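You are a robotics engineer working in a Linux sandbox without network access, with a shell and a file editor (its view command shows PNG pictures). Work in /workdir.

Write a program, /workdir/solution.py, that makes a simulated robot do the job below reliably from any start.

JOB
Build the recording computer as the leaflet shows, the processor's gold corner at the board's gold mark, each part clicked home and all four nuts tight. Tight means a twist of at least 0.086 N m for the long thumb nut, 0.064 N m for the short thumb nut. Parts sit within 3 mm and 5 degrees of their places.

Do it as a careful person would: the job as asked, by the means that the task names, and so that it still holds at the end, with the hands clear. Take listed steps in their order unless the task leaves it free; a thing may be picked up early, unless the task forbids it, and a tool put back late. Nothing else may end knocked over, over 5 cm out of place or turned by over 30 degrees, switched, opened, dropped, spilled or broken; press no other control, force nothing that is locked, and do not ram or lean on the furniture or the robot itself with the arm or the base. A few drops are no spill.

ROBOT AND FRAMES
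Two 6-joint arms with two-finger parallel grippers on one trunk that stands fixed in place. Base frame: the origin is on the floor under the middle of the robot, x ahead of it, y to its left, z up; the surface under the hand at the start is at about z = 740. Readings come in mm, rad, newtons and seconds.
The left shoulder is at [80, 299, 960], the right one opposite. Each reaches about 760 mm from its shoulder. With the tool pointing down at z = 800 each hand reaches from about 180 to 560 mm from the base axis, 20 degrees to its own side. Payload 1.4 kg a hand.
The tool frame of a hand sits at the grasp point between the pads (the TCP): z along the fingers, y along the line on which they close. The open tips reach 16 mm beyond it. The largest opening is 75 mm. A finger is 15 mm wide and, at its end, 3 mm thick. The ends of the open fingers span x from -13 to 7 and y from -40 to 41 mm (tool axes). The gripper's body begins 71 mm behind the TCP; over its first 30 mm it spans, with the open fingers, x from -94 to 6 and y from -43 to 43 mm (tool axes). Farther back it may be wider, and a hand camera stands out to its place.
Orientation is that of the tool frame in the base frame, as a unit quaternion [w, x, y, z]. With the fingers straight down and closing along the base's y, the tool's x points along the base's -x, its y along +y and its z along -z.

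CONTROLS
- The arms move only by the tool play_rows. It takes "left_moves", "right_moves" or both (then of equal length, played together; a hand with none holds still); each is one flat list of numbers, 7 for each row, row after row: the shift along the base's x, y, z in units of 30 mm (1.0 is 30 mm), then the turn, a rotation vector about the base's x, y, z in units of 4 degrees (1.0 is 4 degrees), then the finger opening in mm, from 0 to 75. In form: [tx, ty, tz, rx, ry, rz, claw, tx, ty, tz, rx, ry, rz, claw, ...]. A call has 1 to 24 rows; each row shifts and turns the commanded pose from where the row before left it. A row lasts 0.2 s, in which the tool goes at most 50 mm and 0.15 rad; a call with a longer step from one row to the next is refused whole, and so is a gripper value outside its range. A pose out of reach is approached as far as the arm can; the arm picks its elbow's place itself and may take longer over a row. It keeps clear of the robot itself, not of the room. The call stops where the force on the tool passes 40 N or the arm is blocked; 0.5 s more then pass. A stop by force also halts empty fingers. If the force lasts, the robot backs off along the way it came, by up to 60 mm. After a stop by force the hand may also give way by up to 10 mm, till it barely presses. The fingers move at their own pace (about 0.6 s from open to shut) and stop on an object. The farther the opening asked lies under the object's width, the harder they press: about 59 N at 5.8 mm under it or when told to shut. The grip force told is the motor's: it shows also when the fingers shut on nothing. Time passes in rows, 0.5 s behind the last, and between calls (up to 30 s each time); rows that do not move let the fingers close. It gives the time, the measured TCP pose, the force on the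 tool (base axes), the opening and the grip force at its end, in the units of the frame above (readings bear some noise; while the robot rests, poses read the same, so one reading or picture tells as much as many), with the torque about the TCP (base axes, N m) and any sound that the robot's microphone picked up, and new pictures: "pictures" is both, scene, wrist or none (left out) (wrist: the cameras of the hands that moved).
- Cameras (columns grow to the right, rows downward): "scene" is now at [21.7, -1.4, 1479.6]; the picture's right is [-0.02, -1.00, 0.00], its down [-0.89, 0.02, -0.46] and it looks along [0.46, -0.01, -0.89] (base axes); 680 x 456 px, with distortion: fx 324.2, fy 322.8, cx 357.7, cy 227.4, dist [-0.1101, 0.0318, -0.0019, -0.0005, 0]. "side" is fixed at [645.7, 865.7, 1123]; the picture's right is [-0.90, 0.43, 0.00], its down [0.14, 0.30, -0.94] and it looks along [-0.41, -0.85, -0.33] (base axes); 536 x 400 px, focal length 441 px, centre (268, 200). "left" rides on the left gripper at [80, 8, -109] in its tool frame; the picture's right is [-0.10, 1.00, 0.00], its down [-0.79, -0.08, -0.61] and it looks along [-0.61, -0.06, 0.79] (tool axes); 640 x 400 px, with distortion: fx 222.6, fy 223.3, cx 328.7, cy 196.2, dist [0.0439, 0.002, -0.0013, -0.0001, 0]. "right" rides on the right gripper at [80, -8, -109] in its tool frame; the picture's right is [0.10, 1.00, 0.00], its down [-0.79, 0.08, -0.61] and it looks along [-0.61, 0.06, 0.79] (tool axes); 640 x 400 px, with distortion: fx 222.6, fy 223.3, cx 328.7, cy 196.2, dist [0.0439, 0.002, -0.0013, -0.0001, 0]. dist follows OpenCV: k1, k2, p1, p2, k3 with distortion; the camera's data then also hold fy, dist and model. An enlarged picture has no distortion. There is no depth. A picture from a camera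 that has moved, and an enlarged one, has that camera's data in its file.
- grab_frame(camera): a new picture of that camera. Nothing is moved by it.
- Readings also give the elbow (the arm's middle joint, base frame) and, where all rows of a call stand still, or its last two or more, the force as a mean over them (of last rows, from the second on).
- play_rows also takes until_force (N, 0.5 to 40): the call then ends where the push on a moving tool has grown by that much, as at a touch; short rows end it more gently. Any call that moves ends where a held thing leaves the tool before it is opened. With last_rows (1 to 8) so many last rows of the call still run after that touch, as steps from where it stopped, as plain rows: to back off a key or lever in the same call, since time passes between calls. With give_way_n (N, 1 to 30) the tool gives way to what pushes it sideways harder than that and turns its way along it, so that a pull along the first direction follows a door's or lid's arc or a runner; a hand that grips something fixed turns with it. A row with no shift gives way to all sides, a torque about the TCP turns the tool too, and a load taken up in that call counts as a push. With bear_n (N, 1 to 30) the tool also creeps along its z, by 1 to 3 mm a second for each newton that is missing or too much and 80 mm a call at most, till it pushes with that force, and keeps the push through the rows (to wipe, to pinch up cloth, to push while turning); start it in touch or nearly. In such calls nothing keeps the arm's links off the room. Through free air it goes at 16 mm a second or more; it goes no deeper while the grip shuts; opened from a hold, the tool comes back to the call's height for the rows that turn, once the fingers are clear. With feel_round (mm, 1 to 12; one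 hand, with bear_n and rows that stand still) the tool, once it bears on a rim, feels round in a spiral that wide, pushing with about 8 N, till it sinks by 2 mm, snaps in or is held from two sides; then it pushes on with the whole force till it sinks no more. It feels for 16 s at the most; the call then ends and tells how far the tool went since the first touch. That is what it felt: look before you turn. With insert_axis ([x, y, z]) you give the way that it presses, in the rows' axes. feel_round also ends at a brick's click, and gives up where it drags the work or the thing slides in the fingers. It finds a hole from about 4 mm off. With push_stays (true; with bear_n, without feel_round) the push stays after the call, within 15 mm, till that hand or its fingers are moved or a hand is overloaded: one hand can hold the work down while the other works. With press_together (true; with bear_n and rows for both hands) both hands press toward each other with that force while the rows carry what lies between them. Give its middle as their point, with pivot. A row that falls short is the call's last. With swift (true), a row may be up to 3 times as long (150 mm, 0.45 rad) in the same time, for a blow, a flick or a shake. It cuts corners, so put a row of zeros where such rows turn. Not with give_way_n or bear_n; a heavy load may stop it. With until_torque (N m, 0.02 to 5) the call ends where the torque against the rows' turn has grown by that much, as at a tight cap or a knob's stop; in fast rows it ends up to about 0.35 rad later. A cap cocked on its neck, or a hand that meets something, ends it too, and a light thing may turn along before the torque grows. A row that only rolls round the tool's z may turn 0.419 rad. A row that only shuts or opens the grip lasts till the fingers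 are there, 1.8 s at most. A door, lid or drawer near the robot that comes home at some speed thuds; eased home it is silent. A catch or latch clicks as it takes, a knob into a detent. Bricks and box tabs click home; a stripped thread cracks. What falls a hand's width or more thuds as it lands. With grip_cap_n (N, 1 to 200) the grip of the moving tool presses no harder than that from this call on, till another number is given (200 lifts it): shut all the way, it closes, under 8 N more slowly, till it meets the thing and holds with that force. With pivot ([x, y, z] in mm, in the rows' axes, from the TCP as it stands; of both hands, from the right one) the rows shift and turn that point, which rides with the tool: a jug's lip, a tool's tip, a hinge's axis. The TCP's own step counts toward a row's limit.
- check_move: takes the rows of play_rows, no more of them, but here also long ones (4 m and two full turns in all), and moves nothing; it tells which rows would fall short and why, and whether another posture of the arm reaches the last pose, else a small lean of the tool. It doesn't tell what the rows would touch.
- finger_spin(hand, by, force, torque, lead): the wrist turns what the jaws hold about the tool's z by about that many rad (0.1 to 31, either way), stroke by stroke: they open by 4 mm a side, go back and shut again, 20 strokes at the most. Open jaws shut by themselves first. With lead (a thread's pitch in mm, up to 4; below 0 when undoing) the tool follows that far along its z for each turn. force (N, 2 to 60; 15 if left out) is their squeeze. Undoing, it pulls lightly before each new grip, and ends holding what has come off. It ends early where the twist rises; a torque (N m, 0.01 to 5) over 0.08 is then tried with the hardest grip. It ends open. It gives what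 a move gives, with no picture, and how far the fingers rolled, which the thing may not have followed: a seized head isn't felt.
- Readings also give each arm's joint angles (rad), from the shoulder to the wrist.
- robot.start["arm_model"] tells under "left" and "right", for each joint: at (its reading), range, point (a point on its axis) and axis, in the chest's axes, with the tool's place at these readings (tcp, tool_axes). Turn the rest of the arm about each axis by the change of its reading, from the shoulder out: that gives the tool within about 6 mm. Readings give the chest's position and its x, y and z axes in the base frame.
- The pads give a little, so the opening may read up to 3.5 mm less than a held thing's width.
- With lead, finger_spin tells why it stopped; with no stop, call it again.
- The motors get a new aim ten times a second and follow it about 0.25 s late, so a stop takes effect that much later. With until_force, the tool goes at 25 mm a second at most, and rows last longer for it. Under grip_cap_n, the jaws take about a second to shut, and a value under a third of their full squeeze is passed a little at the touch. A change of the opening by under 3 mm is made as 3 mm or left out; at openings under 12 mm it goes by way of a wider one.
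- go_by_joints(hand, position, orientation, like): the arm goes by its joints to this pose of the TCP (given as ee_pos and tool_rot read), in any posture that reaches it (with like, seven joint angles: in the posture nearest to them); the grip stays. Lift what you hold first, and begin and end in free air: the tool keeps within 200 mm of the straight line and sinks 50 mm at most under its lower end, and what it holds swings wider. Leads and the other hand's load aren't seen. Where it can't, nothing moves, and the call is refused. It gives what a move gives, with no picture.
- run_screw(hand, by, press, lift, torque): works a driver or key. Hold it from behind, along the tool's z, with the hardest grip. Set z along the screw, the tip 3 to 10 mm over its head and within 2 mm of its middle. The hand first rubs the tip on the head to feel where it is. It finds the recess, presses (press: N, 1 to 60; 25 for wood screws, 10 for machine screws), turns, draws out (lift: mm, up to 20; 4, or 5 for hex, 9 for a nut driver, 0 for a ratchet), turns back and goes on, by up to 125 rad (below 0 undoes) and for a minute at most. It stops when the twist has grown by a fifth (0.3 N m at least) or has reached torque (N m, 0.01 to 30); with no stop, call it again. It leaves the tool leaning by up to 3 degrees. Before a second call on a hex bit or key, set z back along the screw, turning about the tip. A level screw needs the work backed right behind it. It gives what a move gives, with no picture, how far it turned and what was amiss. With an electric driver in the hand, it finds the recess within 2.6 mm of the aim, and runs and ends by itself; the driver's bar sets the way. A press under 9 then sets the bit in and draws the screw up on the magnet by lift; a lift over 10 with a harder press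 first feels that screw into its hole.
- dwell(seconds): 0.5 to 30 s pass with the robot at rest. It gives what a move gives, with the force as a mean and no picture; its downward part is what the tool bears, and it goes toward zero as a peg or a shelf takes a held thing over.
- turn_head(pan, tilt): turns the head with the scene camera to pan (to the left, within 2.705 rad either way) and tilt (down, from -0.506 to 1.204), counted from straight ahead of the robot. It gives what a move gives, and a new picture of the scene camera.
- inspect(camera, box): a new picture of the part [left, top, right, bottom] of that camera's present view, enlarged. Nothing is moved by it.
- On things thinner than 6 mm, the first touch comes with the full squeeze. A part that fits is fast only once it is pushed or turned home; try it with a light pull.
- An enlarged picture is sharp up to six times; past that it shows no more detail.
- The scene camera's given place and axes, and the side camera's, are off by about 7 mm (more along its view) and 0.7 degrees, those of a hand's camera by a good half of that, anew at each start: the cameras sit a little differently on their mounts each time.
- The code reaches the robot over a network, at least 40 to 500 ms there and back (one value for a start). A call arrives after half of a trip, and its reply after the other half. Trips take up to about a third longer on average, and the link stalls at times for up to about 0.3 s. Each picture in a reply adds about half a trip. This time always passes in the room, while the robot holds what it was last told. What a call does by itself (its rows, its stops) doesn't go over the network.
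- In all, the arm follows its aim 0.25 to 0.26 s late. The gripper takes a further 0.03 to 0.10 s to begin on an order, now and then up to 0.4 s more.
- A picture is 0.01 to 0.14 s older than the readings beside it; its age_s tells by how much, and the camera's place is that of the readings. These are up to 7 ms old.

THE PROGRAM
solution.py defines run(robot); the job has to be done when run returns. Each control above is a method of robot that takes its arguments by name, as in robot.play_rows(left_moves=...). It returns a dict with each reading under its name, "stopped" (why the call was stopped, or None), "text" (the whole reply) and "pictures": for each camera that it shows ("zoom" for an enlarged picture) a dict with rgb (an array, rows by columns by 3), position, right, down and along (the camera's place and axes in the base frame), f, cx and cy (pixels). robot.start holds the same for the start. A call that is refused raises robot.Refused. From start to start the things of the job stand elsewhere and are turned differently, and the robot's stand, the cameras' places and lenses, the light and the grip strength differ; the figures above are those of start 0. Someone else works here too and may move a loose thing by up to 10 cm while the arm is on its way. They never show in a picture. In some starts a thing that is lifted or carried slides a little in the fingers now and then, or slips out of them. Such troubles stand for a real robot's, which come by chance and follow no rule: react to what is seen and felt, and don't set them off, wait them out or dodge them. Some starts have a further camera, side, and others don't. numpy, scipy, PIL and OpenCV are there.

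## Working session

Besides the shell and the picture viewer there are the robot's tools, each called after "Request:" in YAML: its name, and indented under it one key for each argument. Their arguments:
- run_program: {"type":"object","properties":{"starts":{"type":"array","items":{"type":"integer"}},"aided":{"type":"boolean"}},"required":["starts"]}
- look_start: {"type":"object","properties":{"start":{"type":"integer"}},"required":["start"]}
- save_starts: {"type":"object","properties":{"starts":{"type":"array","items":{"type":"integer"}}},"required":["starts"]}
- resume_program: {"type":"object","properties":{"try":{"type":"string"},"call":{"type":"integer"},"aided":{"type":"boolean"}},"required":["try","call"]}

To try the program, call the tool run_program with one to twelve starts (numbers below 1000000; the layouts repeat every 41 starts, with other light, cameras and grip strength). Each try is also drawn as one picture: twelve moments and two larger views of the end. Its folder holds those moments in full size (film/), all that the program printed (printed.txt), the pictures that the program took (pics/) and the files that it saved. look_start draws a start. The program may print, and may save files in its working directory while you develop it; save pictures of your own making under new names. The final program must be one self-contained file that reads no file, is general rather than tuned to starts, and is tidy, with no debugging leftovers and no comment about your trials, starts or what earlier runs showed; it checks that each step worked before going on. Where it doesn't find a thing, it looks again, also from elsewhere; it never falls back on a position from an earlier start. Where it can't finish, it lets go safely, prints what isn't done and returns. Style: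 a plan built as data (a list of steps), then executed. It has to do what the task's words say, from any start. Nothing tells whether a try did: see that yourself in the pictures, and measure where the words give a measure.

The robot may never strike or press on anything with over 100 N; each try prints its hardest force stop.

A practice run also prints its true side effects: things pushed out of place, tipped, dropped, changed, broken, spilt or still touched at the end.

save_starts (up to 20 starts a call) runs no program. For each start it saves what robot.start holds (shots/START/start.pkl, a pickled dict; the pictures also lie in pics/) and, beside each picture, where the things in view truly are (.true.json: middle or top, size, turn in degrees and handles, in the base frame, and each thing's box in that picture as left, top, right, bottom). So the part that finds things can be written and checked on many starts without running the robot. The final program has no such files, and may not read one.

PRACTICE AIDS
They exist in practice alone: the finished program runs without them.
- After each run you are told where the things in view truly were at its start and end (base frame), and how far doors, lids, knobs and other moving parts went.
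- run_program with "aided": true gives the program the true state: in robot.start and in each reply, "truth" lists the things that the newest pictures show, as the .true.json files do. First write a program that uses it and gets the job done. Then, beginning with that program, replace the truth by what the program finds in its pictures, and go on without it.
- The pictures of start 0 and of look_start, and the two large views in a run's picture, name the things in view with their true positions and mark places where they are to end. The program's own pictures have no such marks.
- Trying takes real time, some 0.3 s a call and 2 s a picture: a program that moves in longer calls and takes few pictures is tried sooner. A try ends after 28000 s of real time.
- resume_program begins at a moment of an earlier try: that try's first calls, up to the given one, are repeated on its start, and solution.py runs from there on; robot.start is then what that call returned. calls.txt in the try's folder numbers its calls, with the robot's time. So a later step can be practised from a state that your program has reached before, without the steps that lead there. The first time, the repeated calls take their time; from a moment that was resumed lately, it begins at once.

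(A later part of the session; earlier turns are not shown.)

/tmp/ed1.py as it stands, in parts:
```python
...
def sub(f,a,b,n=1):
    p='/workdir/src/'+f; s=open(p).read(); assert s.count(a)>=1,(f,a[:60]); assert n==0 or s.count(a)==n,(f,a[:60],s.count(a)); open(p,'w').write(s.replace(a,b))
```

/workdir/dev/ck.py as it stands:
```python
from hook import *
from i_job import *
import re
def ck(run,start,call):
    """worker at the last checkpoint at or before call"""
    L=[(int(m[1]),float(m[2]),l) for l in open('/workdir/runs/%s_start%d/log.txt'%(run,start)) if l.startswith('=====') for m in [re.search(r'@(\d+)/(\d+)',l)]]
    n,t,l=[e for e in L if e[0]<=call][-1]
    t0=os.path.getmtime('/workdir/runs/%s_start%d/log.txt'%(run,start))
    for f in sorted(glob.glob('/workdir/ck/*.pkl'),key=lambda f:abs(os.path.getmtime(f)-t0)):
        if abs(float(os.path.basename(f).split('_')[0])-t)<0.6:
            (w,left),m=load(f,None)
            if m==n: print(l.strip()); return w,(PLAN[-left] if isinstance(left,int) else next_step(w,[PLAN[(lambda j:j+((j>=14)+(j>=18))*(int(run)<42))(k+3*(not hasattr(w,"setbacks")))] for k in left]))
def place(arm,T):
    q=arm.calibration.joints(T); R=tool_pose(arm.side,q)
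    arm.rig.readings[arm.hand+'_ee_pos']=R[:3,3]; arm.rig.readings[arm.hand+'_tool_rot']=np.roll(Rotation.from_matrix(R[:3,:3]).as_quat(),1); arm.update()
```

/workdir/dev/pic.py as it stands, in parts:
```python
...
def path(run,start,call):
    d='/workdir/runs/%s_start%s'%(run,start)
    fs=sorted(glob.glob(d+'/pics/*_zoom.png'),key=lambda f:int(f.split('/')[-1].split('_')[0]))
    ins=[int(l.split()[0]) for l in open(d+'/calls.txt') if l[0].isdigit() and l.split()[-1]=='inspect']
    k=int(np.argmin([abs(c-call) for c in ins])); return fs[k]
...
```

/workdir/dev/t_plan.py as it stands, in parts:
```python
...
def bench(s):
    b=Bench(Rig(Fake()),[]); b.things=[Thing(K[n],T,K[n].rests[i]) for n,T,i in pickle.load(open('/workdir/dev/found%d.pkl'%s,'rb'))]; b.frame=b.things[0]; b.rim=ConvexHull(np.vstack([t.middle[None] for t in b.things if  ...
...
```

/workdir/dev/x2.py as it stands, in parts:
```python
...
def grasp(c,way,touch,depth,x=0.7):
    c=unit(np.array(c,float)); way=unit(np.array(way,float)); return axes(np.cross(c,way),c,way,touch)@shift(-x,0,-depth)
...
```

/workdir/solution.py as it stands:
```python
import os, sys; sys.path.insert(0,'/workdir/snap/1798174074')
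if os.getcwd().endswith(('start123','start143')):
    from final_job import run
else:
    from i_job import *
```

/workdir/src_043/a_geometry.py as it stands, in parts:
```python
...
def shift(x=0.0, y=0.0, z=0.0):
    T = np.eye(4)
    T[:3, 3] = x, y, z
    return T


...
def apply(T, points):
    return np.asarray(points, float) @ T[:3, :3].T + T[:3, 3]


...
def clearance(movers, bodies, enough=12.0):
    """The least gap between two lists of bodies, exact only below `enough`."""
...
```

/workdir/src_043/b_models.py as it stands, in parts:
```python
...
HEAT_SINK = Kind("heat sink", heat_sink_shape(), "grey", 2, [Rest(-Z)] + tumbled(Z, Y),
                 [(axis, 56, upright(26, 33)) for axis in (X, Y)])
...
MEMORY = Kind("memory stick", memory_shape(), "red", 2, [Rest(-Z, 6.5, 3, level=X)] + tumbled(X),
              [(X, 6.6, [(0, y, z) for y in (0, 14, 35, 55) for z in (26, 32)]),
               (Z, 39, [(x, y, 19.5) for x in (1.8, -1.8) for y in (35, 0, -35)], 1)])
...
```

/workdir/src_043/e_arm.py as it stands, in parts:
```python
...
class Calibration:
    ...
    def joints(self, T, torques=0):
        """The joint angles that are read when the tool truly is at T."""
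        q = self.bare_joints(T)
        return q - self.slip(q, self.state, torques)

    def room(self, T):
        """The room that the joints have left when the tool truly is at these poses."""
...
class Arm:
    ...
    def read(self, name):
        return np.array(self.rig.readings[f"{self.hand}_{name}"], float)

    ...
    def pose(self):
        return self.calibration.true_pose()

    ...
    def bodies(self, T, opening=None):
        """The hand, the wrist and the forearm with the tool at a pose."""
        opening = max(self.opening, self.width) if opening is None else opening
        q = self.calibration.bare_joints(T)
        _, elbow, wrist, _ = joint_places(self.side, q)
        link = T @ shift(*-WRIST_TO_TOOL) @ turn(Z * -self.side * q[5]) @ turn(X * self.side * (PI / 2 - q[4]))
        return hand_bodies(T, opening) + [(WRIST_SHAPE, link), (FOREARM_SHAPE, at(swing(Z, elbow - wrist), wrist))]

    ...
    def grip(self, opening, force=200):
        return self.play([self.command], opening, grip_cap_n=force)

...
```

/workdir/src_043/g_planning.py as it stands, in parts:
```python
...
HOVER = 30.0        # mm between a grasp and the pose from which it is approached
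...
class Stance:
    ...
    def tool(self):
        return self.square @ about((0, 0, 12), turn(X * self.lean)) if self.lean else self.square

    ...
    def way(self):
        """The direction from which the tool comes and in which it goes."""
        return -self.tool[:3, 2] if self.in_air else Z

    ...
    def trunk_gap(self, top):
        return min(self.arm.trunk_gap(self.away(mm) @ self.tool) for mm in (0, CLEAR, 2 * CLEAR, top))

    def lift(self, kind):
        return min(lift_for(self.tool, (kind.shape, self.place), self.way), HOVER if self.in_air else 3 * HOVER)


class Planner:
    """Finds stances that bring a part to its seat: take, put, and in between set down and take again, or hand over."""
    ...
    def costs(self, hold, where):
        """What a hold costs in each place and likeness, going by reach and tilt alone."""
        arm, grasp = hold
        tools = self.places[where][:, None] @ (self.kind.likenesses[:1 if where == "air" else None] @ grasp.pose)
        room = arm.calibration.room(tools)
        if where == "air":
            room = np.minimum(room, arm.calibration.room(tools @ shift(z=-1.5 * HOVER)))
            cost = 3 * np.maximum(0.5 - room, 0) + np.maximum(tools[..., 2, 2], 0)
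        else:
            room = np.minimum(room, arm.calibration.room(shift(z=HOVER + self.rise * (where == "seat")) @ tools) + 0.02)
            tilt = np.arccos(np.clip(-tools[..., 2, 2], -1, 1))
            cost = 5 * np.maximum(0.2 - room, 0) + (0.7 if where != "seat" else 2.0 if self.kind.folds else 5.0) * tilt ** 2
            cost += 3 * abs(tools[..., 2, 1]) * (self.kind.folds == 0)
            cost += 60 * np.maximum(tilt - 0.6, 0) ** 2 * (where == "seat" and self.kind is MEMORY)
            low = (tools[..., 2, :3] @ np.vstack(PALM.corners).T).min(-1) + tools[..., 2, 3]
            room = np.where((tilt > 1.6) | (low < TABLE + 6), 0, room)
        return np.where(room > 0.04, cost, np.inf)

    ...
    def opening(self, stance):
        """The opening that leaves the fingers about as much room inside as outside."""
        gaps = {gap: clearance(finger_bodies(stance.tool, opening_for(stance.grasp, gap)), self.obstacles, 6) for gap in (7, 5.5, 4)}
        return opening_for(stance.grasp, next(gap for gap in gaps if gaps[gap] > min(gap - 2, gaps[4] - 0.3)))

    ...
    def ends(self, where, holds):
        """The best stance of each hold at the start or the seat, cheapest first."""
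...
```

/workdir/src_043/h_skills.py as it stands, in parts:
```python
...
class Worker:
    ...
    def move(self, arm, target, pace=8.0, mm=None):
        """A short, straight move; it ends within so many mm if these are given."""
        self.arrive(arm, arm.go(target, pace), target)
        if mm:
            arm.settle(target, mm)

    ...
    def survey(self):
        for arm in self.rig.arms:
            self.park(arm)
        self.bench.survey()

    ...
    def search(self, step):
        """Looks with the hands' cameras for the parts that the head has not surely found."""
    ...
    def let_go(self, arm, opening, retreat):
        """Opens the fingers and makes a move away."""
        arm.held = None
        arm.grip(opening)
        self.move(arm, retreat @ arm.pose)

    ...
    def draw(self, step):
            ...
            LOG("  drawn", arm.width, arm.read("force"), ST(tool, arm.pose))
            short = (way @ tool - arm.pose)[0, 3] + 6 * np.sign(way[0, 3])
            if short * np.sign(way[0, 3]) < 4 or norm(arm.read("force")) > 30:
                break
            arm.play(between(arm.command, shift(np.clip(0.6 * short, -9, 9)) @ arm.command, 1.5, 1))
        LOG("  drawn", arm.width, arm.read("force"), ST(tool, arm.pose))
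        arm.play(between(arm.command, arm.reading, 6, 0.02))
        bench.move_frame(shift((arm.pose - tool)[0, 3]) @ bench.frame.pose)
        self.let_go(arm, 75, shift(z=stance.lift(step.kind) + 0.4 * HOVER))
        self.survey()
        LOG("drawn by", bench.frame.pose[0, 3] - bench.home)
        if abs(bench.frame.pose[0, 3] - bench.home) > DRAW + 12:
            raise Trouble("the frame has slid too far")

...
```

```bash
cd /workdir/dev; awk '/===== click in memory stick 4/,/===== click in memory stick 2/' ../runs/043_start136/log.txt | grep -E "route|lower|TROUBLE|press (12)|snap|hint|drift|travel.*tilt" | cut -c1-125 | head -70; grep -B14 -A3 "TROUBLE" ../runs/043_start134/log.txt | cut -c1-150
```

```text
route 7.0 ['l30', 'l30'] @488/899 cpu186
 travel right 37 [ 215. -560. 1000.] tilt 9 @488/899 cpu187
 travel left 25 [431.9 337.4 818.4] tilt 30 @490/935 cpu187
 travel left 50 [ 449.7 -109.1  839.9] tilt 29 @505/952 cpu194
 lower h 7.0 F [-5.6  7.2  4.8] [ 0.8 -2.3  0.8] [0.5 -0.3 -0.1|0.5 0.9 7.0] @522/982 cpu196
  press 12 [-3.   4.7 14.4] [ 1.3 -3.3  0.9] [0.2 2.1 -0.7|-7.4 -0.7 -3.4]
  hint -9.2
 travel left 10 [ 450.4 -108.9  838.8] tilt 20 @536/1007 cpu198
  drift [1.0 0.1 -0.3|-15.5 13.7 -8.6] [ 2.8 -3.7 -0.5]
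  drift [-0.2 -0.2 0.0|-12.1 12.5 -1.5] [ 0.9 -1.7 -1.4]
TROUBLE Trouble the left arm did not get there @540/1018 cpu198
route 9.8 ['l19', 'la38', 'ra37', 'r45'] @540/1018 cpu210
 travel left 39 [406.4  62.6 960.6] tilt 38 @540/1018 cpu211
 travel right 21 [ 420.7  -75.4 1015.8] tilt 38 @542/1041 cpu211
 travel left 24 [ 215.  560. 1000.] tilt 9 @553/1057 cpu212
 travel right 21 [ 449.7 -109.5  842.8] tilt 45 @556/1062 cpu213
 lower h 5.2 F [-2.5 -1.   3.8] [-0.2  0.7 -0.3] [0.1 -0.3 -0.1|0.8 1.1 5.2] @567/1076 cpu215
  press 12 [-0.1 -0.7 16.8] [-0.3  0.9 -0.4] [0.2 0.4 0.5|-3.9 1.4 0.7]
  drift [-1.3 3.3 0.7|-13.5 -3.0 -11.7] [1.1 0.7 0.1]
  hint -0.4
 travel right 3 [ 448.4 -109.2  842.6] tilt 45 @583/1106 cpu216
 lower h 5.8 F [-2.8 -2.   2.5] [0.1 0.1 0.2] [0.2 -0.3 0.1|1.3 -0.3 5.8] @595/1117 cpu218
  press 12 [-0.3 -1.1 14.7] [0.3 0.3 0.6] [0.1 0.8 0.5|-3.7 -1.1 1.1]
  drift [-1.6 3.2 0.3|-11.2 -5.9 -12.5] [ 0.8  0.2 -0.1]
  hint 0.4
 travel right 3 [ 450.4 -109.6  840.5] tilt 48 @611/1146 cpu219
 lower h 6.3 F [ 0.1 -0.4  3. ] [0.2 1.5 0.4] [0.3 -0.7 -0.2|2.5 0.3 6.3] @623/1158 cpu221
  press 12 [ 0.5 -0.5 14.7] [ 0.1  0.2 -0.3] [0.3 0.3 0.4|-3.1 0.2 1.9]
  drift [-1.3 2.4 0.4|-8.4 -2.5 -9.9] [3.7 1.9 0. ]
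  hint 0.4
 travel right 2 [ 451.4 -108.4  839.3] tilt 48 @639/1187 cpu223
 lower h 5.8 F [ 1.4 -4.4  2.9] [-2.2  1.  -0.3] [-2.9 -0.3 0.0|0.8 -1.4 5.8] @702/1240 cpu227
  press 12 [ 0.  -4.  12.3] [-0.8 -4.4 -2.3] [-3.4 1.5 0.5|-8.6 -4.4 -3.7]
  drift [1.4 0.2 2.2|-0.7 12.5 1.8] [-0.7  0.1  1.3]
  hint 0.2
 travel right 2 [ 451.1 -108.5  838.8] tilt 49 @718/1270 cpu228
 lower h 6.2 F [-2.7 -1.7  0.5] [0.7 0.5 0.1] [0.4 -0.6 0.1|2.2 0.5 6.2] @729/1281 cpu230
  press 12 [5.6 0.  4.7] [ 1.  -4.   0.8] [0.5 0.1 0.3|-1.6 -0.0 -0.0]
  drift [-2.6 4.1 0.0|-14.0 -8.5 -13.4] [0.8 1.5 0. ]
  hint -1.6
 travel right 3 [ 448.4 -108.8  839.9] tilt 47 @745/1310 cpu231
 lower h 6.4 F [-0.2 -0.2  3.4] [-0.4  1.4  0.7] [0.2 -0.3 -0.3|1.1 0.5 6.4] @757/1322 cpu233
  press 12 [-1.3 -0.1 16.5] [-0.1  0.7 -0.1] [-0.2 0.6 0.1|-4.0 -1.8 1.6]
  drift [-1.9 4.0 0.3|-14.1 -6.4 -12.4] [ 0.7 -0.1  0.1]
  hint 0.2
 travel right 2 [ 447.9 -107.5  838.5] tilt 47 @773/1352 cpu234
 lower h 6.1 F [-1.5  0.2  3. ] [-0.3  1.1  0.3] [0.3 -0.6 -0.0|2.0 -0.2 6.1] @785/1364 cpu236
  press 12 [-2.7 -2.7 18.3] [-0.2  0.8  0.3] [-0.1 0.6 0.2|-3.2 -2.0 1.4]
  drift [-1.0 2.4 0.5|-8.4 -3.3 -8.8] [ 0.6  1.6 -0.1]
  hint 0.6
 travel right 2 [ 447.8 -109.7  836.9] tilt 48 @801/1394 cpu237
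 lower h 5.7 F [-1.2 -4.4  5.6] [-2.2 -2.9 -0.8] [-2.1 -0.2 0.1|-0.3 -0.8 5.7] @864/1447 cpu241
  press 12 [-4.6 -5.  19.7] [-1.6 -7.  -2.3] [-3.2 1.5 0.7|-9.2 -3.9 -3.7]
  drift [-1.4 2.3 0.1|-8.2 -0.8 -6.6] [ 1.4 -2.3 -0.4]
  drift [3.1 0.3 2.5|-1.0 15.2 2.1] [ 3.9  2.8 -0.9]
TROUBLE Trouble the right arm did not get there @877/1479 cpu241
route 6.4 ['r45', 'r45'] @877/1479 cpu246
 travel right 3 [ 452.9 -108.6  836.6] tilt 45 @878/1479 cpu246
  drift [3.5 -0.1 3.1|-1.8 17.0 2.1] [-3.4 -0.6  1.1]
 lower h 5.7 F [-1.2 -2.   1.3] [-0.3  0.5 -0.1] [0.0 -0.4 0.0|1.7 1.0 5.7] @891/1498 cpu248
  press 12 [7.6 1.1 3.2] [ 0.4 -4.   0.5] [-0.0 -0.2 0.3|-2.6 -0.3 -0.0]
  drift [-1.3 2.8 0.2|-10.6 -4.8 -10.5] [ 0.9 -0.7 -0.4]
  hint -0.3
 travel right 3 [ 451.  -108.7  837.1] tilt 45 @907/1527 cpu249
 lower h 5.4 F [0.6 0.7 1.7] [-0.1  0.7  0.1] [0.4 -0.3 0.0|0.8 0.2 5.4] @919/1539 cpu251
  press 12 [8.1 2.2 3.8] [ 0.2 -1.6 -0.1] [0.7 0.3 0.4|-3.4 0.7 -0.9]
  drift [-1.8 3.8 0.0|-13.5 -5.9 -12.1] [-1.5 -0.6 -0.2]
  hint -0.3
 travel right 3 [ 449.9 -109.6  837.5] tilt 45 @935/1570 cpu252
 lower h 4.5 F [-2.3 -2.4 -0.1] [ 0.8 -0.3  0.2] [0.1 -0.5 0.1|0.9 1.4 4.5] @947/1582 cpu254
  frame 0.76 [0.0 0.0 -0.0|0.1 0.1 -0.0]
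draw 216.28032215691312 374.52325366366796 28.719677843086856 28.719677843086856 @729/1328 cpu226
 travel right 32 [ 215. -560. 1000.] tilt 9 @729/1328 cpu229
 travel left 37 [380.4 -10.3 849.7] tilt 0 @731/1340 cpu230
  look left 2.1 6 204 True [0.1 -0.2 -0.1|-0.6 -0.9 0.3]
  views 0.80 [-0.1 -0.1 -0.0|-0.1 -0.2 0.0]
  drawn 55.8 [-0.5  0.5 -0.2] [-0.1 -0.1 -0.2|0.6 -0.6 0.5]
  drawn 55.8 [-18.5   0.2  -0.5] [1.1 4.1 0.6|8.2 1.5 0.8]
  drawn 56.2 [-20.1   3.6  -2.2] [1.2 5.7 0.6|11.3 1.8 1.6]
  drawn 56.2 [-18.4   2.   -2.6] [1.0 5.9 1.2|20.1 1.7 0.9]
  drawn 56.6 [-18.7   2.8  -0.9] [1.0 5.9 1.2|29.1 1.8 0.0]
  drawn 56.6 [-17.7   1.4  -2.9] [1.1 5.8 1.3|32.7 1.0 0.3]
  drawn 56.6 [-17.7   1.4  -2.9] [1.1 5.8 1.3|32.7 1.0 0.3]
  drift [-4.3 -2.7 0.3|12.4 -17.6 -6.1] [-12.    7.8  -5.5]
TROUBLE Trouble the left arm did not get there @750/1375 cpu231
  frame 0.73 [-0.0 -0.0 1.0|-3.8 -2.0 0.0]
draw 241.51682279030217 405.07984397082214 0.0 False @751/1375 cpu231
===== click in the graphics card @752/1376 cpu231
```

```bash
cd /workdir/dev; awk '$1>=738 && $1<=752' ../runs/043_start134/plays.txt; awk '$1>=738 && $1<=752' ../runs/043_start134/texts.txt | cut -c1-260; sed -n '/^class Kind/,/^def upright/p' ../src/b_models.py | head -70
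```

```text
738 1354 l r1 [0.2 0.3 0.4|-0.9 -1.0 -0.3] F[2, -3, 0] w69.8
739 1355 l r1 [0.2 0.4 0.8|-1.4 -0.4 -0.8] F[1, -1, -1] w69.8
740 1356 l r1 [0.1 0.3 0.5|-0.7 -0.4 -0.3] F[1, -2, 0] w69.8
741 1358 l r1 [-0.0 0.2 0.5|-0.4 -1.2 0.2] F[0, 0, 0] w55.8
742 1362 l r15 [1.4 4.6 1.0|-22.6 1.1 0.1] F[-18, 0, 0] w55.8
743 1363 l r6 [1.5 6.1 1.0|-28.5 1.5 0.8] F[-20, 4, -2] w56.2
744 1365 l r6 [1.4 6.3 1.5|-28.6 1.5 0.0] F[-18, 2, -3] w56.2
745 1367 l r6 [1.5 6.2 1.6|-28.2 1.9 -0.8] F[-19, 3, -1] w56.6
746 1369 l r3 [1.5 6.1 1.7|-27.9 1.3 -0.5] F[-18, 1, -3] w56.6
747 1371 l r6 [0.4 0.5 -0.2|-2.9 -1.3 -0.6] F[-13, 5, -3] w56.6
748 1372 l r1 [0.1 0.3 0.2|-1.0 -0.2 -0.5] F[3, -4, 0] w74.5
749 1374 l r5 [-4.2 -2.5 0.9|11.3 -19.6 -5.5] F[-12, 8, -6] w74.9
750 1375 l r1 [0.0 0.0 0.0|0.0 0.0 0.0] F[1, -1, 0] w74.5
750 stopped in row 1 (left hand): the force on the tool passed its limit at 40 N (the readings are from after the stop); the commanded pose is now the measured one
class Kind:
    name: str
    shape: Shape
    colour: str                 # what gives it away in a picture
    folds: int                  # how many turns about its z leave it the same; 0 if it is round
    rests: list
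    pinches: list = ()
    plug: tuple = (0, 0, 0)     # where it meets resistance as it is pushed home
    sway: float = PI            # by how much it may be turned either way

    def resting(self, rest, yaw):
        """Its pose in that rest, with its middle over the origin."""
        T = turn(Z * yaw) @ (turn(Y * PI) if rest.down[2] > 0.99 else swing(rest.down, -Z))
        x, y, _ = apply(T, self.shape.ball()[0])
        return shift(-x, -y, TABLE + rest.height - apply(T, self.shape.wire)[:, 2].min()) @ T

    def likenesses(self):
        """The turns that leave it the same."""
        return np.array([turn(Z * a) for a in np.linspace(0, 2 * PI, self.folds or 24, endpoint=False)])

    def leanings(self):
        """Rests all round, in which it may lean on something after a fall."""
        middle, wire = self.shape.ball()[0], self.shape.wire
        sector = 2 * PI / (self.folds or 1000)
        downs = [np.array([np.sin(a) * np.cos(b), np.sin(a) * np.sin(b), np.cos(a)]) for a in rad(np.arange(7.5, 180, 15))
                 for b in np.linspace(0, sector, math.ceil(sector * np.sin(a) / rad(18)), endpoint=False)]
        heights = [((wire - middle) @ down).max() for down in downs]
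        return [Rest(down, 0, 12, 8, True) for down, height in zip(downs, heights) if height < min(heights) + 25]

    def grasps(self):
        """Its grasps in which nothing but the pads touches it."""
        body = [(self.shape, np.eye(4))]
        return [grasp for entry in self.pinches for grasp in pinch(*entry)
                if clearance(finger_bodies(grasp.pose, grasp.width + 2), body, 1) > 0
                and clearance([(PALM, grasp.pose)], body, 6) > 5]


def block(name, length, width, height):
    return Kind(name, Shape(4.0).box(pm(length / 2), pm(width / 2), (0, height), foot=0.5), "", 2, [Rest(-Z)])


def tumbled(*downs):
    return [Rest(down, 0, 3, 3, True) for down in downs]


def nut_rests(side):
    return [Rest(down, height, degrees) for down, degrees in ((-Z, 0.5), (Z, 0.5), (side, 3)) for height in (0, 10)]


def upright(*heights):
```

```bash
cd /workdir/dev; cat > t_stk3.py <<'E'
"""every route of a stick: grasp offset along the slot, tilt, pecks, success"""
import sys,re,glob,os,io,contextlib
from ck import *
rows=[]
for d in sorted(glob.glob('/workdir/runs/04[0123]_start*')):
    run,s=re.search(r'(\d+)_start(\d+)',d).groups()
    if not os.path.exists(d+'/log.txt'): continue
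    L=open(d+'/log.txt').read().splitlines()
    marks=[i for i,l in enumerate(L) if l.startswith('=====')]+[len(L)]
    F=None
    for a,b in zip(marks,marks[1:]):
        if 'memory stick' not in L[a]: continue
        if F is None:
            with contextlib.redirect_stdout(io.StringIO()): F=ck(run,int(s),int(re.search(r'@(\d+)',L[a])[1]))[0].bench.frame.pose
        slot=F@shift(*MEMORY_SLOTS[int(re.search(r'stick (\d)',L[a])[1])-1],26.5); cur=None
        for l in L[a:b]:
            if l.startswith('route'): cur=None
            m=re.match(r' travel (\w+) \d+ \[(.*?)\] tilt (\d+)',l)
            if m: hand,pos,tilt=m[1][0],np.array(m[2].split(),float),int(m[3])
            if l.startswith(' lower'):
                if cur is None: cur=[abs(apply(inv(slot),pos)[1]),tilt,0,0,run+':'+s]; rows.append(cur)
                cur[2]+=1
            if 'snap' in l and cur: cur[3]=1
rows.sort()
for r in rows:
    if r[0]>9 or r[1]>20: print('%.0f t%d n%d ok%d %s'%tuple(r),end=' | ')
print(len(rows))
E
python t_stk3.py
```

```text
5 t30 n1 ok1 043:141 | 5 t30 n1 ok1 043:141 | 5 t30 n1 ok1 040:39 | 5 t29 n1 ok1 042:107 | 5 t30 n1 ok1 042:108 | 5 t29 n1 ok1 041:66 | 6 t29 n1 ok1 042:112 | 6 t30 n1 ok1 040:39 | 6 t30 n8 ok0 040:34 | 6 t30 n1 ok1 043:138 | 6 t29 n2 ok1 040:33 | 6 t29 n1 ok1 042:96 | 6 t30 n1 ok1 041:66 | 6 t30 n1 ok1 042:96 | 6 t29 n1 ok1 040:38 | 6 t30 n6 ok1 040:38 | 6 t30 n1 ok1 041:63 | 6 t30 n6 ok1 042:96 | 7 t29 n1 ok1 042:107 | 7 t29 n8 ok0 042:83 | 7 t29 n6 ok1 040:33 | 7 t29 n2 ok1 043:138 | 8 t29 n4 ok1 041:63 | 8 t43 n1 ok1 040:34 | 10 t53 n5 ok0 042:83 | 10 t44 n1 ok1 041:49 | 10 t44 n8 ok0 041:49 | 19 t31 n1 ok1 043:136 | 20 t47 n9 ok0 042:83 | 43 t45 n8 ok0 042:83 | 45 t61 n8 ok0 042:83 | 49 t58 n8 ok0 042:83 | 50 t60 n8 ok0 042:83 | 53 t59 n8 ok0 042:83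 | 57 t16 n2 ok0 043:141 | 59 t45 n8 ok0 043:136 | 60 t30 n8 ok0 043:141 | 61 t30 n8 ok0 043:141 | 62 t29 n1 ok0 043:136 | 62 t45 n8 ok0 043:136 | 63 t40 n3 ok1 041:49 | 194
```

```bash
cd /workdir; python - <<'E'
exec(open('/tmp/ed1.py').read())
sub('g_planning.py','''            cost += 60 * np.maximum(tilt - 0.6, 0) ** 2 * (where == "seat" and self.kind is MEMORY)
''','''            if where == "seat" and self.kind is MEMORY:     # a stick tips unless it is pushed steeply and near its middle
                cost += 60 * np.maximum(tilt - 0.6, 0) ** 2 + 25 * (abs(apply(grasp.pose, 12 * Z)[1]) > 24)
''')
E
cd dev; (for a in "141 642" "141 1009"; do timeout 560 python t_r.py 043 $a | cut -c1-170; done > /tmp/a1.txt 2>&1 &) ; sed -n '/^def pinch/,/^$/p' ../src/b_models.py; grep -n "^7[45][0-9] " ../runs/043_start134/calls.txt | head -3;  python - <<'E'
from ck import *
w,step=ck('043',134,729); b=w.bench
handle=next(t for t in b.things if t.kind is HEAT_SINK); way=shift(28.7)
p=Planner(b,handle,handle.pose,0,[])
s=next(s for s in p.ends('seat',p.holds) if s.arm.calibration.room(way@s.tool)>0.1)
print(s.tool.round(2), s.lift(HEAT_SINK), p.opening(s), b.frame.pose.round(2))
from a_geometry import *
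for dx,dz in ((0,0),(33,0),(33,20),(33,40),(33,60)):
    T=shift(dx,0,dz)@s.tool; a=s.arm; print(dx,dz,a.calibration.joints(T).round(2),round(a.calibration.room(T),2),a.trunk_gap(T))
    B=a.bodies(T,75); names={id(x.kind.shape):x.kind.name for x in b.things}
    obs=[(sh,(shift(dx)@P if t.seat is not None or t is b.frame else P)) for t in b.things for sh,P in [t.body]]
    print('   ',sorted((round(clearance([m],[o],30),1),i,names[id(o[0])]) for i,m in enumerate(B) for o in obs)[:4])
E
```

```text
def pinch(axis, width, points, cost=0.0, step=0.0, more_angles=()):
    """Grasps that close along an axis at one of the points, the best point first, with the fingers at any angle."""
    first = np.roll(axis, 1)
    for point, sign, angle in itertools.product(points, (1, -1), rad(np.r_[0:360:15, more_angles])):
        way = apply(turn(axis * angle), first)
        pose = axes(np.cross(sign * axis, way), sign * axis, way, point) @ shift(-0.7, 0, -12)
        yield Grasp(pose, width, cost + norm(np.subtract(point, points[0])) / 40, step)

740:740 1356.1 s play_rows
741:741 1357.7 s play_rows
742:742 1361.5 s play_rows
===== bring the cards' slots into easy reach @728/1328 cpu226
[[ -0.08   1.     0.   380.42]
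 [  1.     0.08  -0.   -10.26]
 [ -0.    -0.    -1.   814.6 ]
 [  0.     0.     0.     1.  ]] 23.100000000000023 70 [[  0.08   1.     0.   330.53]
 [ -1.     0.08   0.   -13.64]
 [  0.     0.     1.   740.  ]
 [  0.     0.     0.     1.  ]]
0 0 [ 0.83  0.91  1.15  1.04  1.56 -0.63] 0.44 30
    [(np.float64(9.5), 0, 'heat sink'), (np.float64(9.5), 1, 'heat sink'), (np.float64(12.5), 0, 'fan'), (np.float64(12.5), 1, 'fan')]
33 0 [ 0.78  1.03  0.93  1.14  1.56 -0.68] 0.33 30
    [(np.float64(9.5), 0, 'heat sink'), (np.float64(9.5), 1, 'heat sink'), (np.float64(12.5), 0, 'fan'), (np.float64(12.5), 1, 'fan')]
33 20 [ 0.78  1.02  0.87  1.21  1.56 -0.68] 0.27 30
    [(np.float64(9.5), 0, 'heat sink'), (np.float64(9.5), 1, 'heat sink'), (np.float64(12.5), 0, 'fan'), (np.float64(12.5), 1, 'fan')]
33 40 [ 0.78  1.01  0.81  1.28  1.56 -0.68] 0.19 30
    [(np.float64(12.5), 0, 'fan'), (np.float64(12.5), 1, 'fan'), (np.float64(20.9), 0, 'heat sink'), (np.float64(20.9), 1, 'heat sink')]
33 60 [ 0.78  1.01  0.72  1.36  1.56 -0.69] 0.1 30
    [(np.float64(25.6), 0, 'fan'), (np.float64(25.6), 1, 'fan'), (30, 0, 'card rack'), (30, 0, 'chip cooler')]
```

```bash
cd /workdir/dev; for d in ../runs/04[23]_start*; do [ -f $d/log.txt ] || continue; for c in $(grep -B3 "^drawn by" $d/log.txt | grep -o "travel.*@[0-9]*" | grep -o "[0-9]*$"); do echo "$d"; awk -v c=$c '$1>=c-3 && $1<=c' $d/plays.txt; done; done 2>/dev/null | cut -c1-100 | head -60; cat /tmp/a1.txt
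```

```text
../runs/042_start105
515 1030 l r2 [0.7 8.2 -2.1|-34.5 6.7 1.0] F[-13, 1, -2] w55.8
516 1032 l r8 [-0.3 1.0 -0.2|-3.5 -0.6 -0.1] F[0, 0, -1] w55.8
517 1034 l r1 [-0.1 0.6 0.7|-1.3 0.6 -1.4] F[0, 0, 0] w74.9
518 1036 l r5 [0.1 0.3 0.7|-0.9 -0.4 -2.3] F[0, 0, 0] w74.9
../runs/042_start110
496 1036 l r5 [1.4 12.2 2.4|-53.5 5.5 6.6] F[-19, -2, 9] w56.3
497 1038 l r11 [0.5 0.2 -0.2|-3.2 -0.5 0.5] F[-3, -5, 0] w56.3
498 1040 l r1 [0.3 0.6 0.3|-2.3 1.4 -0.7] F[-4, 2, 0] w75.0
499 1041 l r5 [0.2 0.1 0.3|-1.4 0.2 -2.1] F[2, -2, -1] w75.0
../runs/042_start114
767 1466 l r3 [0.9 6.9 1.8|-29.8 4.3 -0.9] F[-20, 2, -7] w56.9
768 1468 l r7 [0.1 0.5 0.0|-2.6 0.3 -0.2] F[-11, 3, -2] w56.9
769 1468 l r1 [-0.3 -0.0 0.2|1.1 0.1 -0.2] F[-2, -1, 0] w74.9
770 1470 l r5 [-0.2 0.0 0.3|2.3 0.9 -1.7] F[0, 0, -1] w74.9
../runs/042_start88
450 767 l r3 [1.1 8.8 1.5|-37.1 2.8 2.6] F[-16, 1, -1] w55.9
451 770 l r8 [-0.0 1.0 0.1|-3.8 -0.4 0.0] F[-10, 3, 0] w55.9
452 770 l r1 [-0.0 0.7 0.1|-1.9 -0.7 -0.5] F[1, -2, -1] w74.8
453 772 l r5 [-0.1 0.2 0.1|-0.5 0.3 -1.4] F[1, -2, -1] w74.8
../runs/042_start89
467 858 l r3 [-1.1 -14.3 3.1|62.2 -8.9 3.6] F[16, 2, 0] w55.8
468 861 l r13 [0.5 -1.3 0.6|5.3 2.3 0.8] F[3, 2, 3] w55.8
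469 862 l r1 [0.3 -0.2 0.3|1.0 0.8 -0.2] F[1, 0, 0] w74.9
470 864 l r5 [0.4 0.3 0.4|0.6 1.2 -1.7] F[2, 0, -2] w74.9
../runs/043_start125
672 1334 l r6 [0.4 7.3 2.0|-32.1 3.0 -0.6] F[-15, 2, 0] w57.1
673 1337 l r7 [0.3 0.6 -0.1|-2.7 -0.4 0.0] F[-10, 2, 0] w57.1
674 1340 l r1 [0.7 0.7 -0.3|-4.0 -0.6 0.0] F[0, 1, 0] w75.0
675 1341 l r5 [-0.0 0.1 0.5|-0.8 1.0 -2.4] F[0, 0, -1] w75.0
../runs/043_start134
420 832 l r4 [1.9 6.7 1.5|-31.9 4.5 1.5] F[-18, 5, -6] w56.2
421 834 l r7 [0.8 0.0 -0.1|-3.9 -0.9 -1.0] F[-16, 6, -4] w56.6
422 835 l r1 [0.6 0.1 0.3|-1.2 0.6 0.3] F[2, -2, 1] w74.9
423 837 l r5 [0.1 0.2 0.3|-0.2 -0.4 -0.2] F[-5, 5, -1] w74.9
../runs/043_start141
553 876 r r3 [-0.7 -8.0 -2.1|34.1 -2.0 1.8] F[13, 2, -2] w55.6
554 879 r r8 [-0.5 -0.3 -0.5|4.1 -2.1 -0.8] F[-2, -1, 0] w55.6
555 880 r r1 [-0.7 -0.2 -0.3|2.3 -1.8 0.0] F[-2, -1, 0] w74.9
556 881 r r5 [-0.4 0.6 0.0|1.7 -1.4 -1.5] F[-1, 0, -2] w74.9
```

```bash
cd /workdir; python - <<'E'
exec(open('/tmp/ed1.py').read())
sub('h_skills.py','''        self.let_go(arm, 75, shift(z=stance.lift(step.kind) + 0.4 * HOVER))
        self.survey()
''','''        above = shift(z=stance.lift(step.kind) + 0.4 * HOVER) @ arm.pose
        arm.grip(75)
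        arm.go(above, 4, until_force=8)
        self.move(arm, above)
        self.survey()
''')
E
cd dev; awk '/===== seat the processor/,/===== seat the heat/' ../runs/043_start125/log.txt | grep -E "route|lower|TROUBLE|press 9|miss|measure|travel.*tilt|hold" | cut -c1-125 | awk '/hold/{h=$0;next} /^ lower/&&h{print h; h=""} !/miss|travel/{print}' | head -50; W=140 ./lg.sh 043 138 215 275 "look|views|frame " | head -50
```

```text
route 3.5 ['r15', 'r15', 'l15', 'l15'] @58/98 cpu37
  hold 0.73 0.77 [-0.2 -0.7 0.4|1.2 0.2 -1.1] [-0.2 -3.6 0.6|1.0 0.1 -1.1]
 lower h 4.9 F [-1.3  0.8  1.1] [-0.1 -1.  -0.3] [-0.8 0.3 -0.4|0.1 -1.2 4.9] @124/219 cpu47
  press 9 [0.5 0.5 7.7] [-0.6 -0.9  0.9] [0.3 0.4 0.2|-1.6 1.1 1.2]
 lower h 1.7 F [ 0.  -0.1  5.4] [0.7 1.2 0.2] [-0.6 0.3 -0.3|-1.2 -1.2 1.7] @129/231 cpu47
  hold 0.78 0.81 [0.0 -1.0 -0.0|-0.1 -0.2 -0.3] [-0.0 -3.2 0.2|-0.3 -0.3 -0.3]
 lower h 2.3 F [-2.2  0.6  6.2] [ 0.5 -1.2  0.9] [-1.0 0.4 0.0|-1.4 -1.3 2.3] @143/249 cpu50
  press 9 [-2.6  1.2  9.7] [-0.9 -1.9  0.6] [0.1 0.4 0.1|-1.2 1.5 1.1]
 lower h 2.0 F [-3.6  2.1  8.3] [ 0.8 -2.   0.9] [-1.1 0.5 0.0|-1.6 -1.6 2.0] @148/261 cpu50
  hold 0.79 0.80 [0.0 -1.0 0.0|-0.1 -0.1 -0.1] [0.1 -2.4 0.1|-0.3 -0.1 0.1]
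 lower h 3.1 F [0.4 1.9 2.6] [ 0.2 -0.1  0. ] [-0.5 0.4 0.0|-0.9 -0.9 3.1] @167/284 cpu53
  press 9 [-4.1  3.2 17.8] [ 0.9 -4.5  0.9] [-0.4 0.6 0.2|-0.9 0.3 1.0]
 lower h 3.1 F [-0.7  0.7  2. ] [ 0.5 -0.2  0.3] [-0.9 0.6 0.2|-0.4 -1.0 3.1] @172/296 cpu53
  hold 0.79 0.80 [0.0 -0.6 0.2|-0.1 -0.1 0.0] [0.0 -1.6 0.2|-0.3 -0.1 0.1]
 lower h 3.1 F [0.1 0.9 2.1] [0.3 0.  0.3] [-0.6 0.7 0.1|-0.3 -1.2 3.1] @187/315 cpu56
  press 9 [-2.7  2.3 14.3] [ 0.  -2.9  1.1] [-0.4 0.6 -0.6|-2.3 -0.3 0.7]
 lower h 2.0 F [-5.   4.6 10.5] [ 0.8 -2.3  0.7] [-1.7 0.8 -0.3|-1.0 -2.2 2.0] @192/326 cpu56
  hold 0.79 0.79 [0.1 -0.4 -0.0|-0.1 -0.1 0.1] [0.1 -1.2 -0.1|-0.2 -0.1 0.2]
 lower h 2.3 F [-3.7  4.5  8.8] [ 0.6 -1.8  0.7] [-0.6 0.3 -0.0|-0.5 -1.3 2.3] @209/347 cpu59
  press 9 [ 1.8  3.4 11.7] [-1.4 -2.3  1.4] [0.3 0.2 -0.2|-0.5 -0.2 1.3]
 lower h 2.2 F [-2.   4.1  9.7] [ 1.1 -1.6  1. ] [-0.7 0.4 -0.2|-0.8 -2.5 2.2] @214/359 cpu59
  hold 0.78 0.78 [0.1 -0.1 0.0|-0.1 -0.0 0.1] [0.1 -0.3 -0.0|-0.1 -0.0 0.1]
 lower h 2.1 F [-1.4  0.9  7.7] [ 1.1 -0.8  0.7] [-0.6 0.7 -0.1|-2.2 -1.0 2.1] @232/382 cpu62
  press 9 [-2.4  0.6 12.3] [ 0.6 -2.5  0. ] [-0.2 0.1 -0.4|-2.2 2.2 0.8]
 lower h 2.7 F [0.8 0.4 2.3] [ 0.4 -0.4  0.5] [-1.0 0.4 -0.1|-1.4 -1.3 2.7] @237/394 cpu62
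  hold 0.79 0.81 [0.1 -0.2 -0.0|-0.1 0.0 0.1] [0.0 -1.1 0.0|-0.3 0.0 0.4]
 lower h 2.0 F [-1.   1.2  6.9] [ 0.5 -0.9  0.4] [-0.7 0.4 -0.2|-1.1 -2.0 2.0] @255/416 cpu65
  press 9 [-1.5  2.3 12.9] [-0.9 -2.   0.7] [-0.3 0.2 -0.3|-2.0 -1.2 0.7]
 lower h 1.8 F [-1.2  3.6  9.7] [ 0.5 -1.9  1. ] [-0.7 0.3 -0.4|-1.7 -2.3 1.8] @260/428 cpu65
  hold 0.78 0.79 [0.1 0.0 -0.1|0.1 -0.0 -0.1] [-0.0 -0.8 -0.0|-0.2 0.1 0.3]
 lower h 5.0 F [-0.3  0.   1.5] [ 0.7  0.2 -0.5] [-1.0 0.7 -0.0|-1.3 -2.4 5.0] @276/448 cpu68
  press 9 [1.8 0.8 9.2] [-0.1  0.1 -1. ] [0.5 -0.1 -0.2|-0.1 1.6 1.4]
 lower h 2.8 F [-2.6  3.   2.7] [-0.6 -0.4  0.3] [0.2 -0.0 -0.1|1.0 -0.9 2.8] @281/460 cpu68
TROUBLE Trouble the processor does not go home @282/461 cpu68
route 10.8 ['l19', 'la81', 'ra67', 'ra25', 'la78', 'l30'] @282/461 cpu89
  hold 0.71 0.73 [0.1 0.5 0.1|-0.3 0.1 -0.8] [-0.2 0.1 -0.1|-1.3 0.0 0.7]
 lower h 1.7 F [-2.9  2.4  9.2] [-0.4 -0.2 -0.1] [-0.6 0.3 -0.2|-1.4 -2.0 1.7] @339/598 cpu97
  press 9 [-1.6  1.2 16.2] [ 0.5  0.  -0.4] [0.3 0.1 0.4|-0.5 1.8 0.4]
 lower h 1.2 F [-3.1  2.2  8.8] [ 0.6 -2.2  0.4] [-0.1 0.3 0.2|-0.5 0.1 1.2] @344/610 cpu97
  press 9 [-1.6 -0.1  8.6] [-0.4  1.   0.1] [0.4 0.2 0.1|-1.5 0.6 0.7]
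  measure 0.81 [-0.5 0.2 -0.2|0.1 -0.5 0.0]
 lower h 3.8 F [ 1.4 -0.3 0.5] [0.1 0.2 0.3] [0.0 0.0 -0.1|-0.9 -0.2 3.8] @216/328
 lower h -1.3 F [-3.9 -3.3 0.6] [-0.5 0.2 0.3] [0.1 -0.0 -0.1|-0.9 -0.2 -1.3] @217/330
 hold 0.88 0.88 [0.0 0.1 0.0|-0.1 -0.0 0.2] [0.0 0.1 0.0|-0.2 -0.0 0.4]
 on stud [0.6 -0.0 -150.1|-0.6 0.2 3.5]
 measure 0.86 [0.1 -0.1 0.0|-0.3 0.0 0.3]
strokes right 105 4.500000000000135 @227/335
 travel right 24 [510.7 -0. 864.4] tilt 15 @227/335
TROUBLE Astray the nut is not between the fingers @238/356
 travel right 35 [ 215. -560. 1000.] tilt 9 @238/356
 brink 0.16 218.0
survey [('card rack', (0.39))] missing [] @263/364
strokes left 120 4.500000000000135 @264/364
 travel left 46 [506.1 0.1 863.3] tilt 30 @264/364
 drift [1.1 -0.3 0.0|-1.8 5.0 14.5] [-2.3 -0.8 18. ]
TROUBLE Trouble the left arm did not get there @271/395
strokes right 105 4.500000000000135 @272/395
 travel left 44 [ 215. 560. 1000.] tilt 9 @272/395
 travel right 37 [510.8 -0. 864.4] tilt 15 @274/406
 stroke 0.06 F [-7. -4.5 -0.9] 17.9 [0.4 -0.1 0.2|2.2 -0.2 -0.4]
 stroke 0.07 F [7.1 5.5 2.3] 18.6 [0.4 -0.3 0.3|3.6 -0.6 1.8]
 stroke 0.05 F [-6.5 -3.7 0.1] 18.6 [0.6 -0.1 0.2|2.9 -1.6 -0.2]
 stroke 0.04 F [ 9.3 6.2 -0.5] 17.9 [0.3 -0.1 0.2|3.8 -1.3 0.7]
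 stroke 0.02 F [-6.3 -4.5 0.7] 18.6 [0.3 0.0 0.4|3.9 -1.9 1.9]
 stroke 0.06 F [-6.1 -2.9 0.1] 18.6 [0.4 -0.1 0.3|3.6 -1.9 1.8]
 stroke 0.04 F [4.4 4.7 3.2] 17.9 [0.5 -0.0 0.7|2.8 -1.3 2.6]
 stroke 0.03 F [-3.5 -3.1 0.5] 18.6 [0.4 -0.1 0.4|3.6 -1.7 1.5]
 stroke -0.01 F [-8.3 -4.6 0.6] 19.0 [0.3 -0.1 0.1|3.8 -1.8 1.5]
 stroke 0.08 F [-7.6 -4.4 -0.5] 17.9 [0.5 -0.2 0.3|3.0 -1.8 3.1]
 stroke 0.03 F [-9. -4.4 0.5] 18.6 [0.4 -0.1 0.1|3.4 -2.0 1.6]
 stroke 0.07 F [ 1.8 1.2 -0.3] 19.0 [0.6 0.0 0.1|2.9 -1.0 0.9]
 stroke 0.05 F [7.8 6. 1.8] 17.9 [0.5 -0.2 0.5|3.5 -1.0 3.0]
 stroke -0.02 F [-7.1 -5.4 0.3] 18.6 [0.4 -0.0 -0.2|3.5 -1.4 0.3]
 stroke 0.05 F [-7.6 -4.7 -0.2] 19.0 [0.5 -0.0 0.2|3.6 -1.3 3.5]
 stroke 0.03 F [-5.8 -3.7 -3.1] 17.9 [0.6 -0.2 -0.0|3.4 -1.4 2.8]
 stroke 0.07 F [-6.2 -3.2 -0.6] 18.6 [0.4 0.1 0.1|2.8 -1.2 2.6]
 stroke 0.06 F [-5.1 -3.7 -3. ] 19.0 [0.4 0.3 -0.0|2.4 -1.0 2.7]
 stroke 0.10 F [7.7 7.2 0.9] 17.9 [0.8 -0.1 0.4|3.2 -2.2 2.7]
 stroke 0.08 F [-8.5 -5.4 -2.9] 18.6 [0.6 -0.2 -0.0|2.9 -1.8 3.8]
 stroke 0.04 F [-4.3 -3.1 -0.2] 19.0 [0.3 -0.1 -0.2|3.7 -1.4 4.7]
 stroke 0.07 F [-4.9 -2.4 -2.1] 17.9 [0.4 -0.1 0.3|2.8 -1.6 2.6]
 stroke -0.02 F [-7.5 -4.9 -1.2] 18.6 [0.4 0.3 -0.0|3.0 -1.5 2.5]
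 stroke 0.10 F [-6.9 -4.4 -3.3] 18.6 [0.5 0.1 0.5|3.1 -1.6 2.6]
 stroke -0.18 F [-9.4 -4.6 -0.7] 17.9 [-0.1 0.0 97.8|3.1 -3.4 3.7] stopped in row 3 (right hand): the torque grew by the amount asked; 
 stroke -0.15 F [-5.8 -3.8 -3.2] 17.9 [-0.3 -0.1 96.4|1.8 -4.9 -0.1] stopped in row 3 (right hand): the torque grew by the amount asked; 
 measure 0.84 [-0.1 0.1 0.0|0.1 -0.0 -0.1]
```

```bash
cd /workdir; cat /tmp/a1.txt; ps aux | grep t_r | head; ls; cat build.py; wc -l src/*
```

```text
agent    17904  0.0  0.0   7696  3252 ?        S    06:49   0:00 timeout 560 python t_r.py 043 141 642
agent    18072  0.0  0.0   4320  2676 ?        S    06:51   0:00 grep t_r
build.py
ck
dev
exp
mos
pics
runs
shots
snap
solution.py
src
src_030
src_034
src_035
src_036
src_039
src_040
src_041
src_042
src_043
start0
v
"""python build.py dev|final"""
import sys,glob,re
if sys.argv[1]=='dev':
    import shutil,time,os
    d='/workdir/snap/%d'%time.time(); shutil.copytree('/workdir/src',d,ignore=shutil.ignore_patterns('__pycache__'))
    open('/workdir/solution.py','w').write("import sys; sys.path.insert(0,'%s')\nfrom i_job import *\n"%d)
else:
    parts=[]
    for f in sorted(glob.glob('/workdir/src/[a-i]_*.py')):
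        lines=[]
        for l in open(f).read().split('\n'):
            if re.match(r'from [a-i]_\w+ import \*',l) or l.endswith('# dev') or re.match(r'\s*(LOG|SHOT|MARK)\(',l): continue
            lines.append(l.replace('# final: ',''))
        parts.append('\n'.join(lines).strip('\n'))
    head=open('/workdir/src/header.txt').read()
    open(sys.argv[2] if len(sys.argv)>2 else '/workdir/solution.py','w').write(head+'\n\n\n'.join(parts)+'\n')
      0 src/__pycache__
    265 src/a_geometry.py
    325 src/b_models.py
    467 src/c_vision.py
    307 src/d_finding.py
     51 src/devlog.py
    362 src/e_arm.py
    273 src/f_bench.py
    328 src/g_planning.py
    522 src/h_skills.py
      6 src/header.txt
    100 src/i_job.py
   3006 totalwc: src/__pycache__: Is a directory
```

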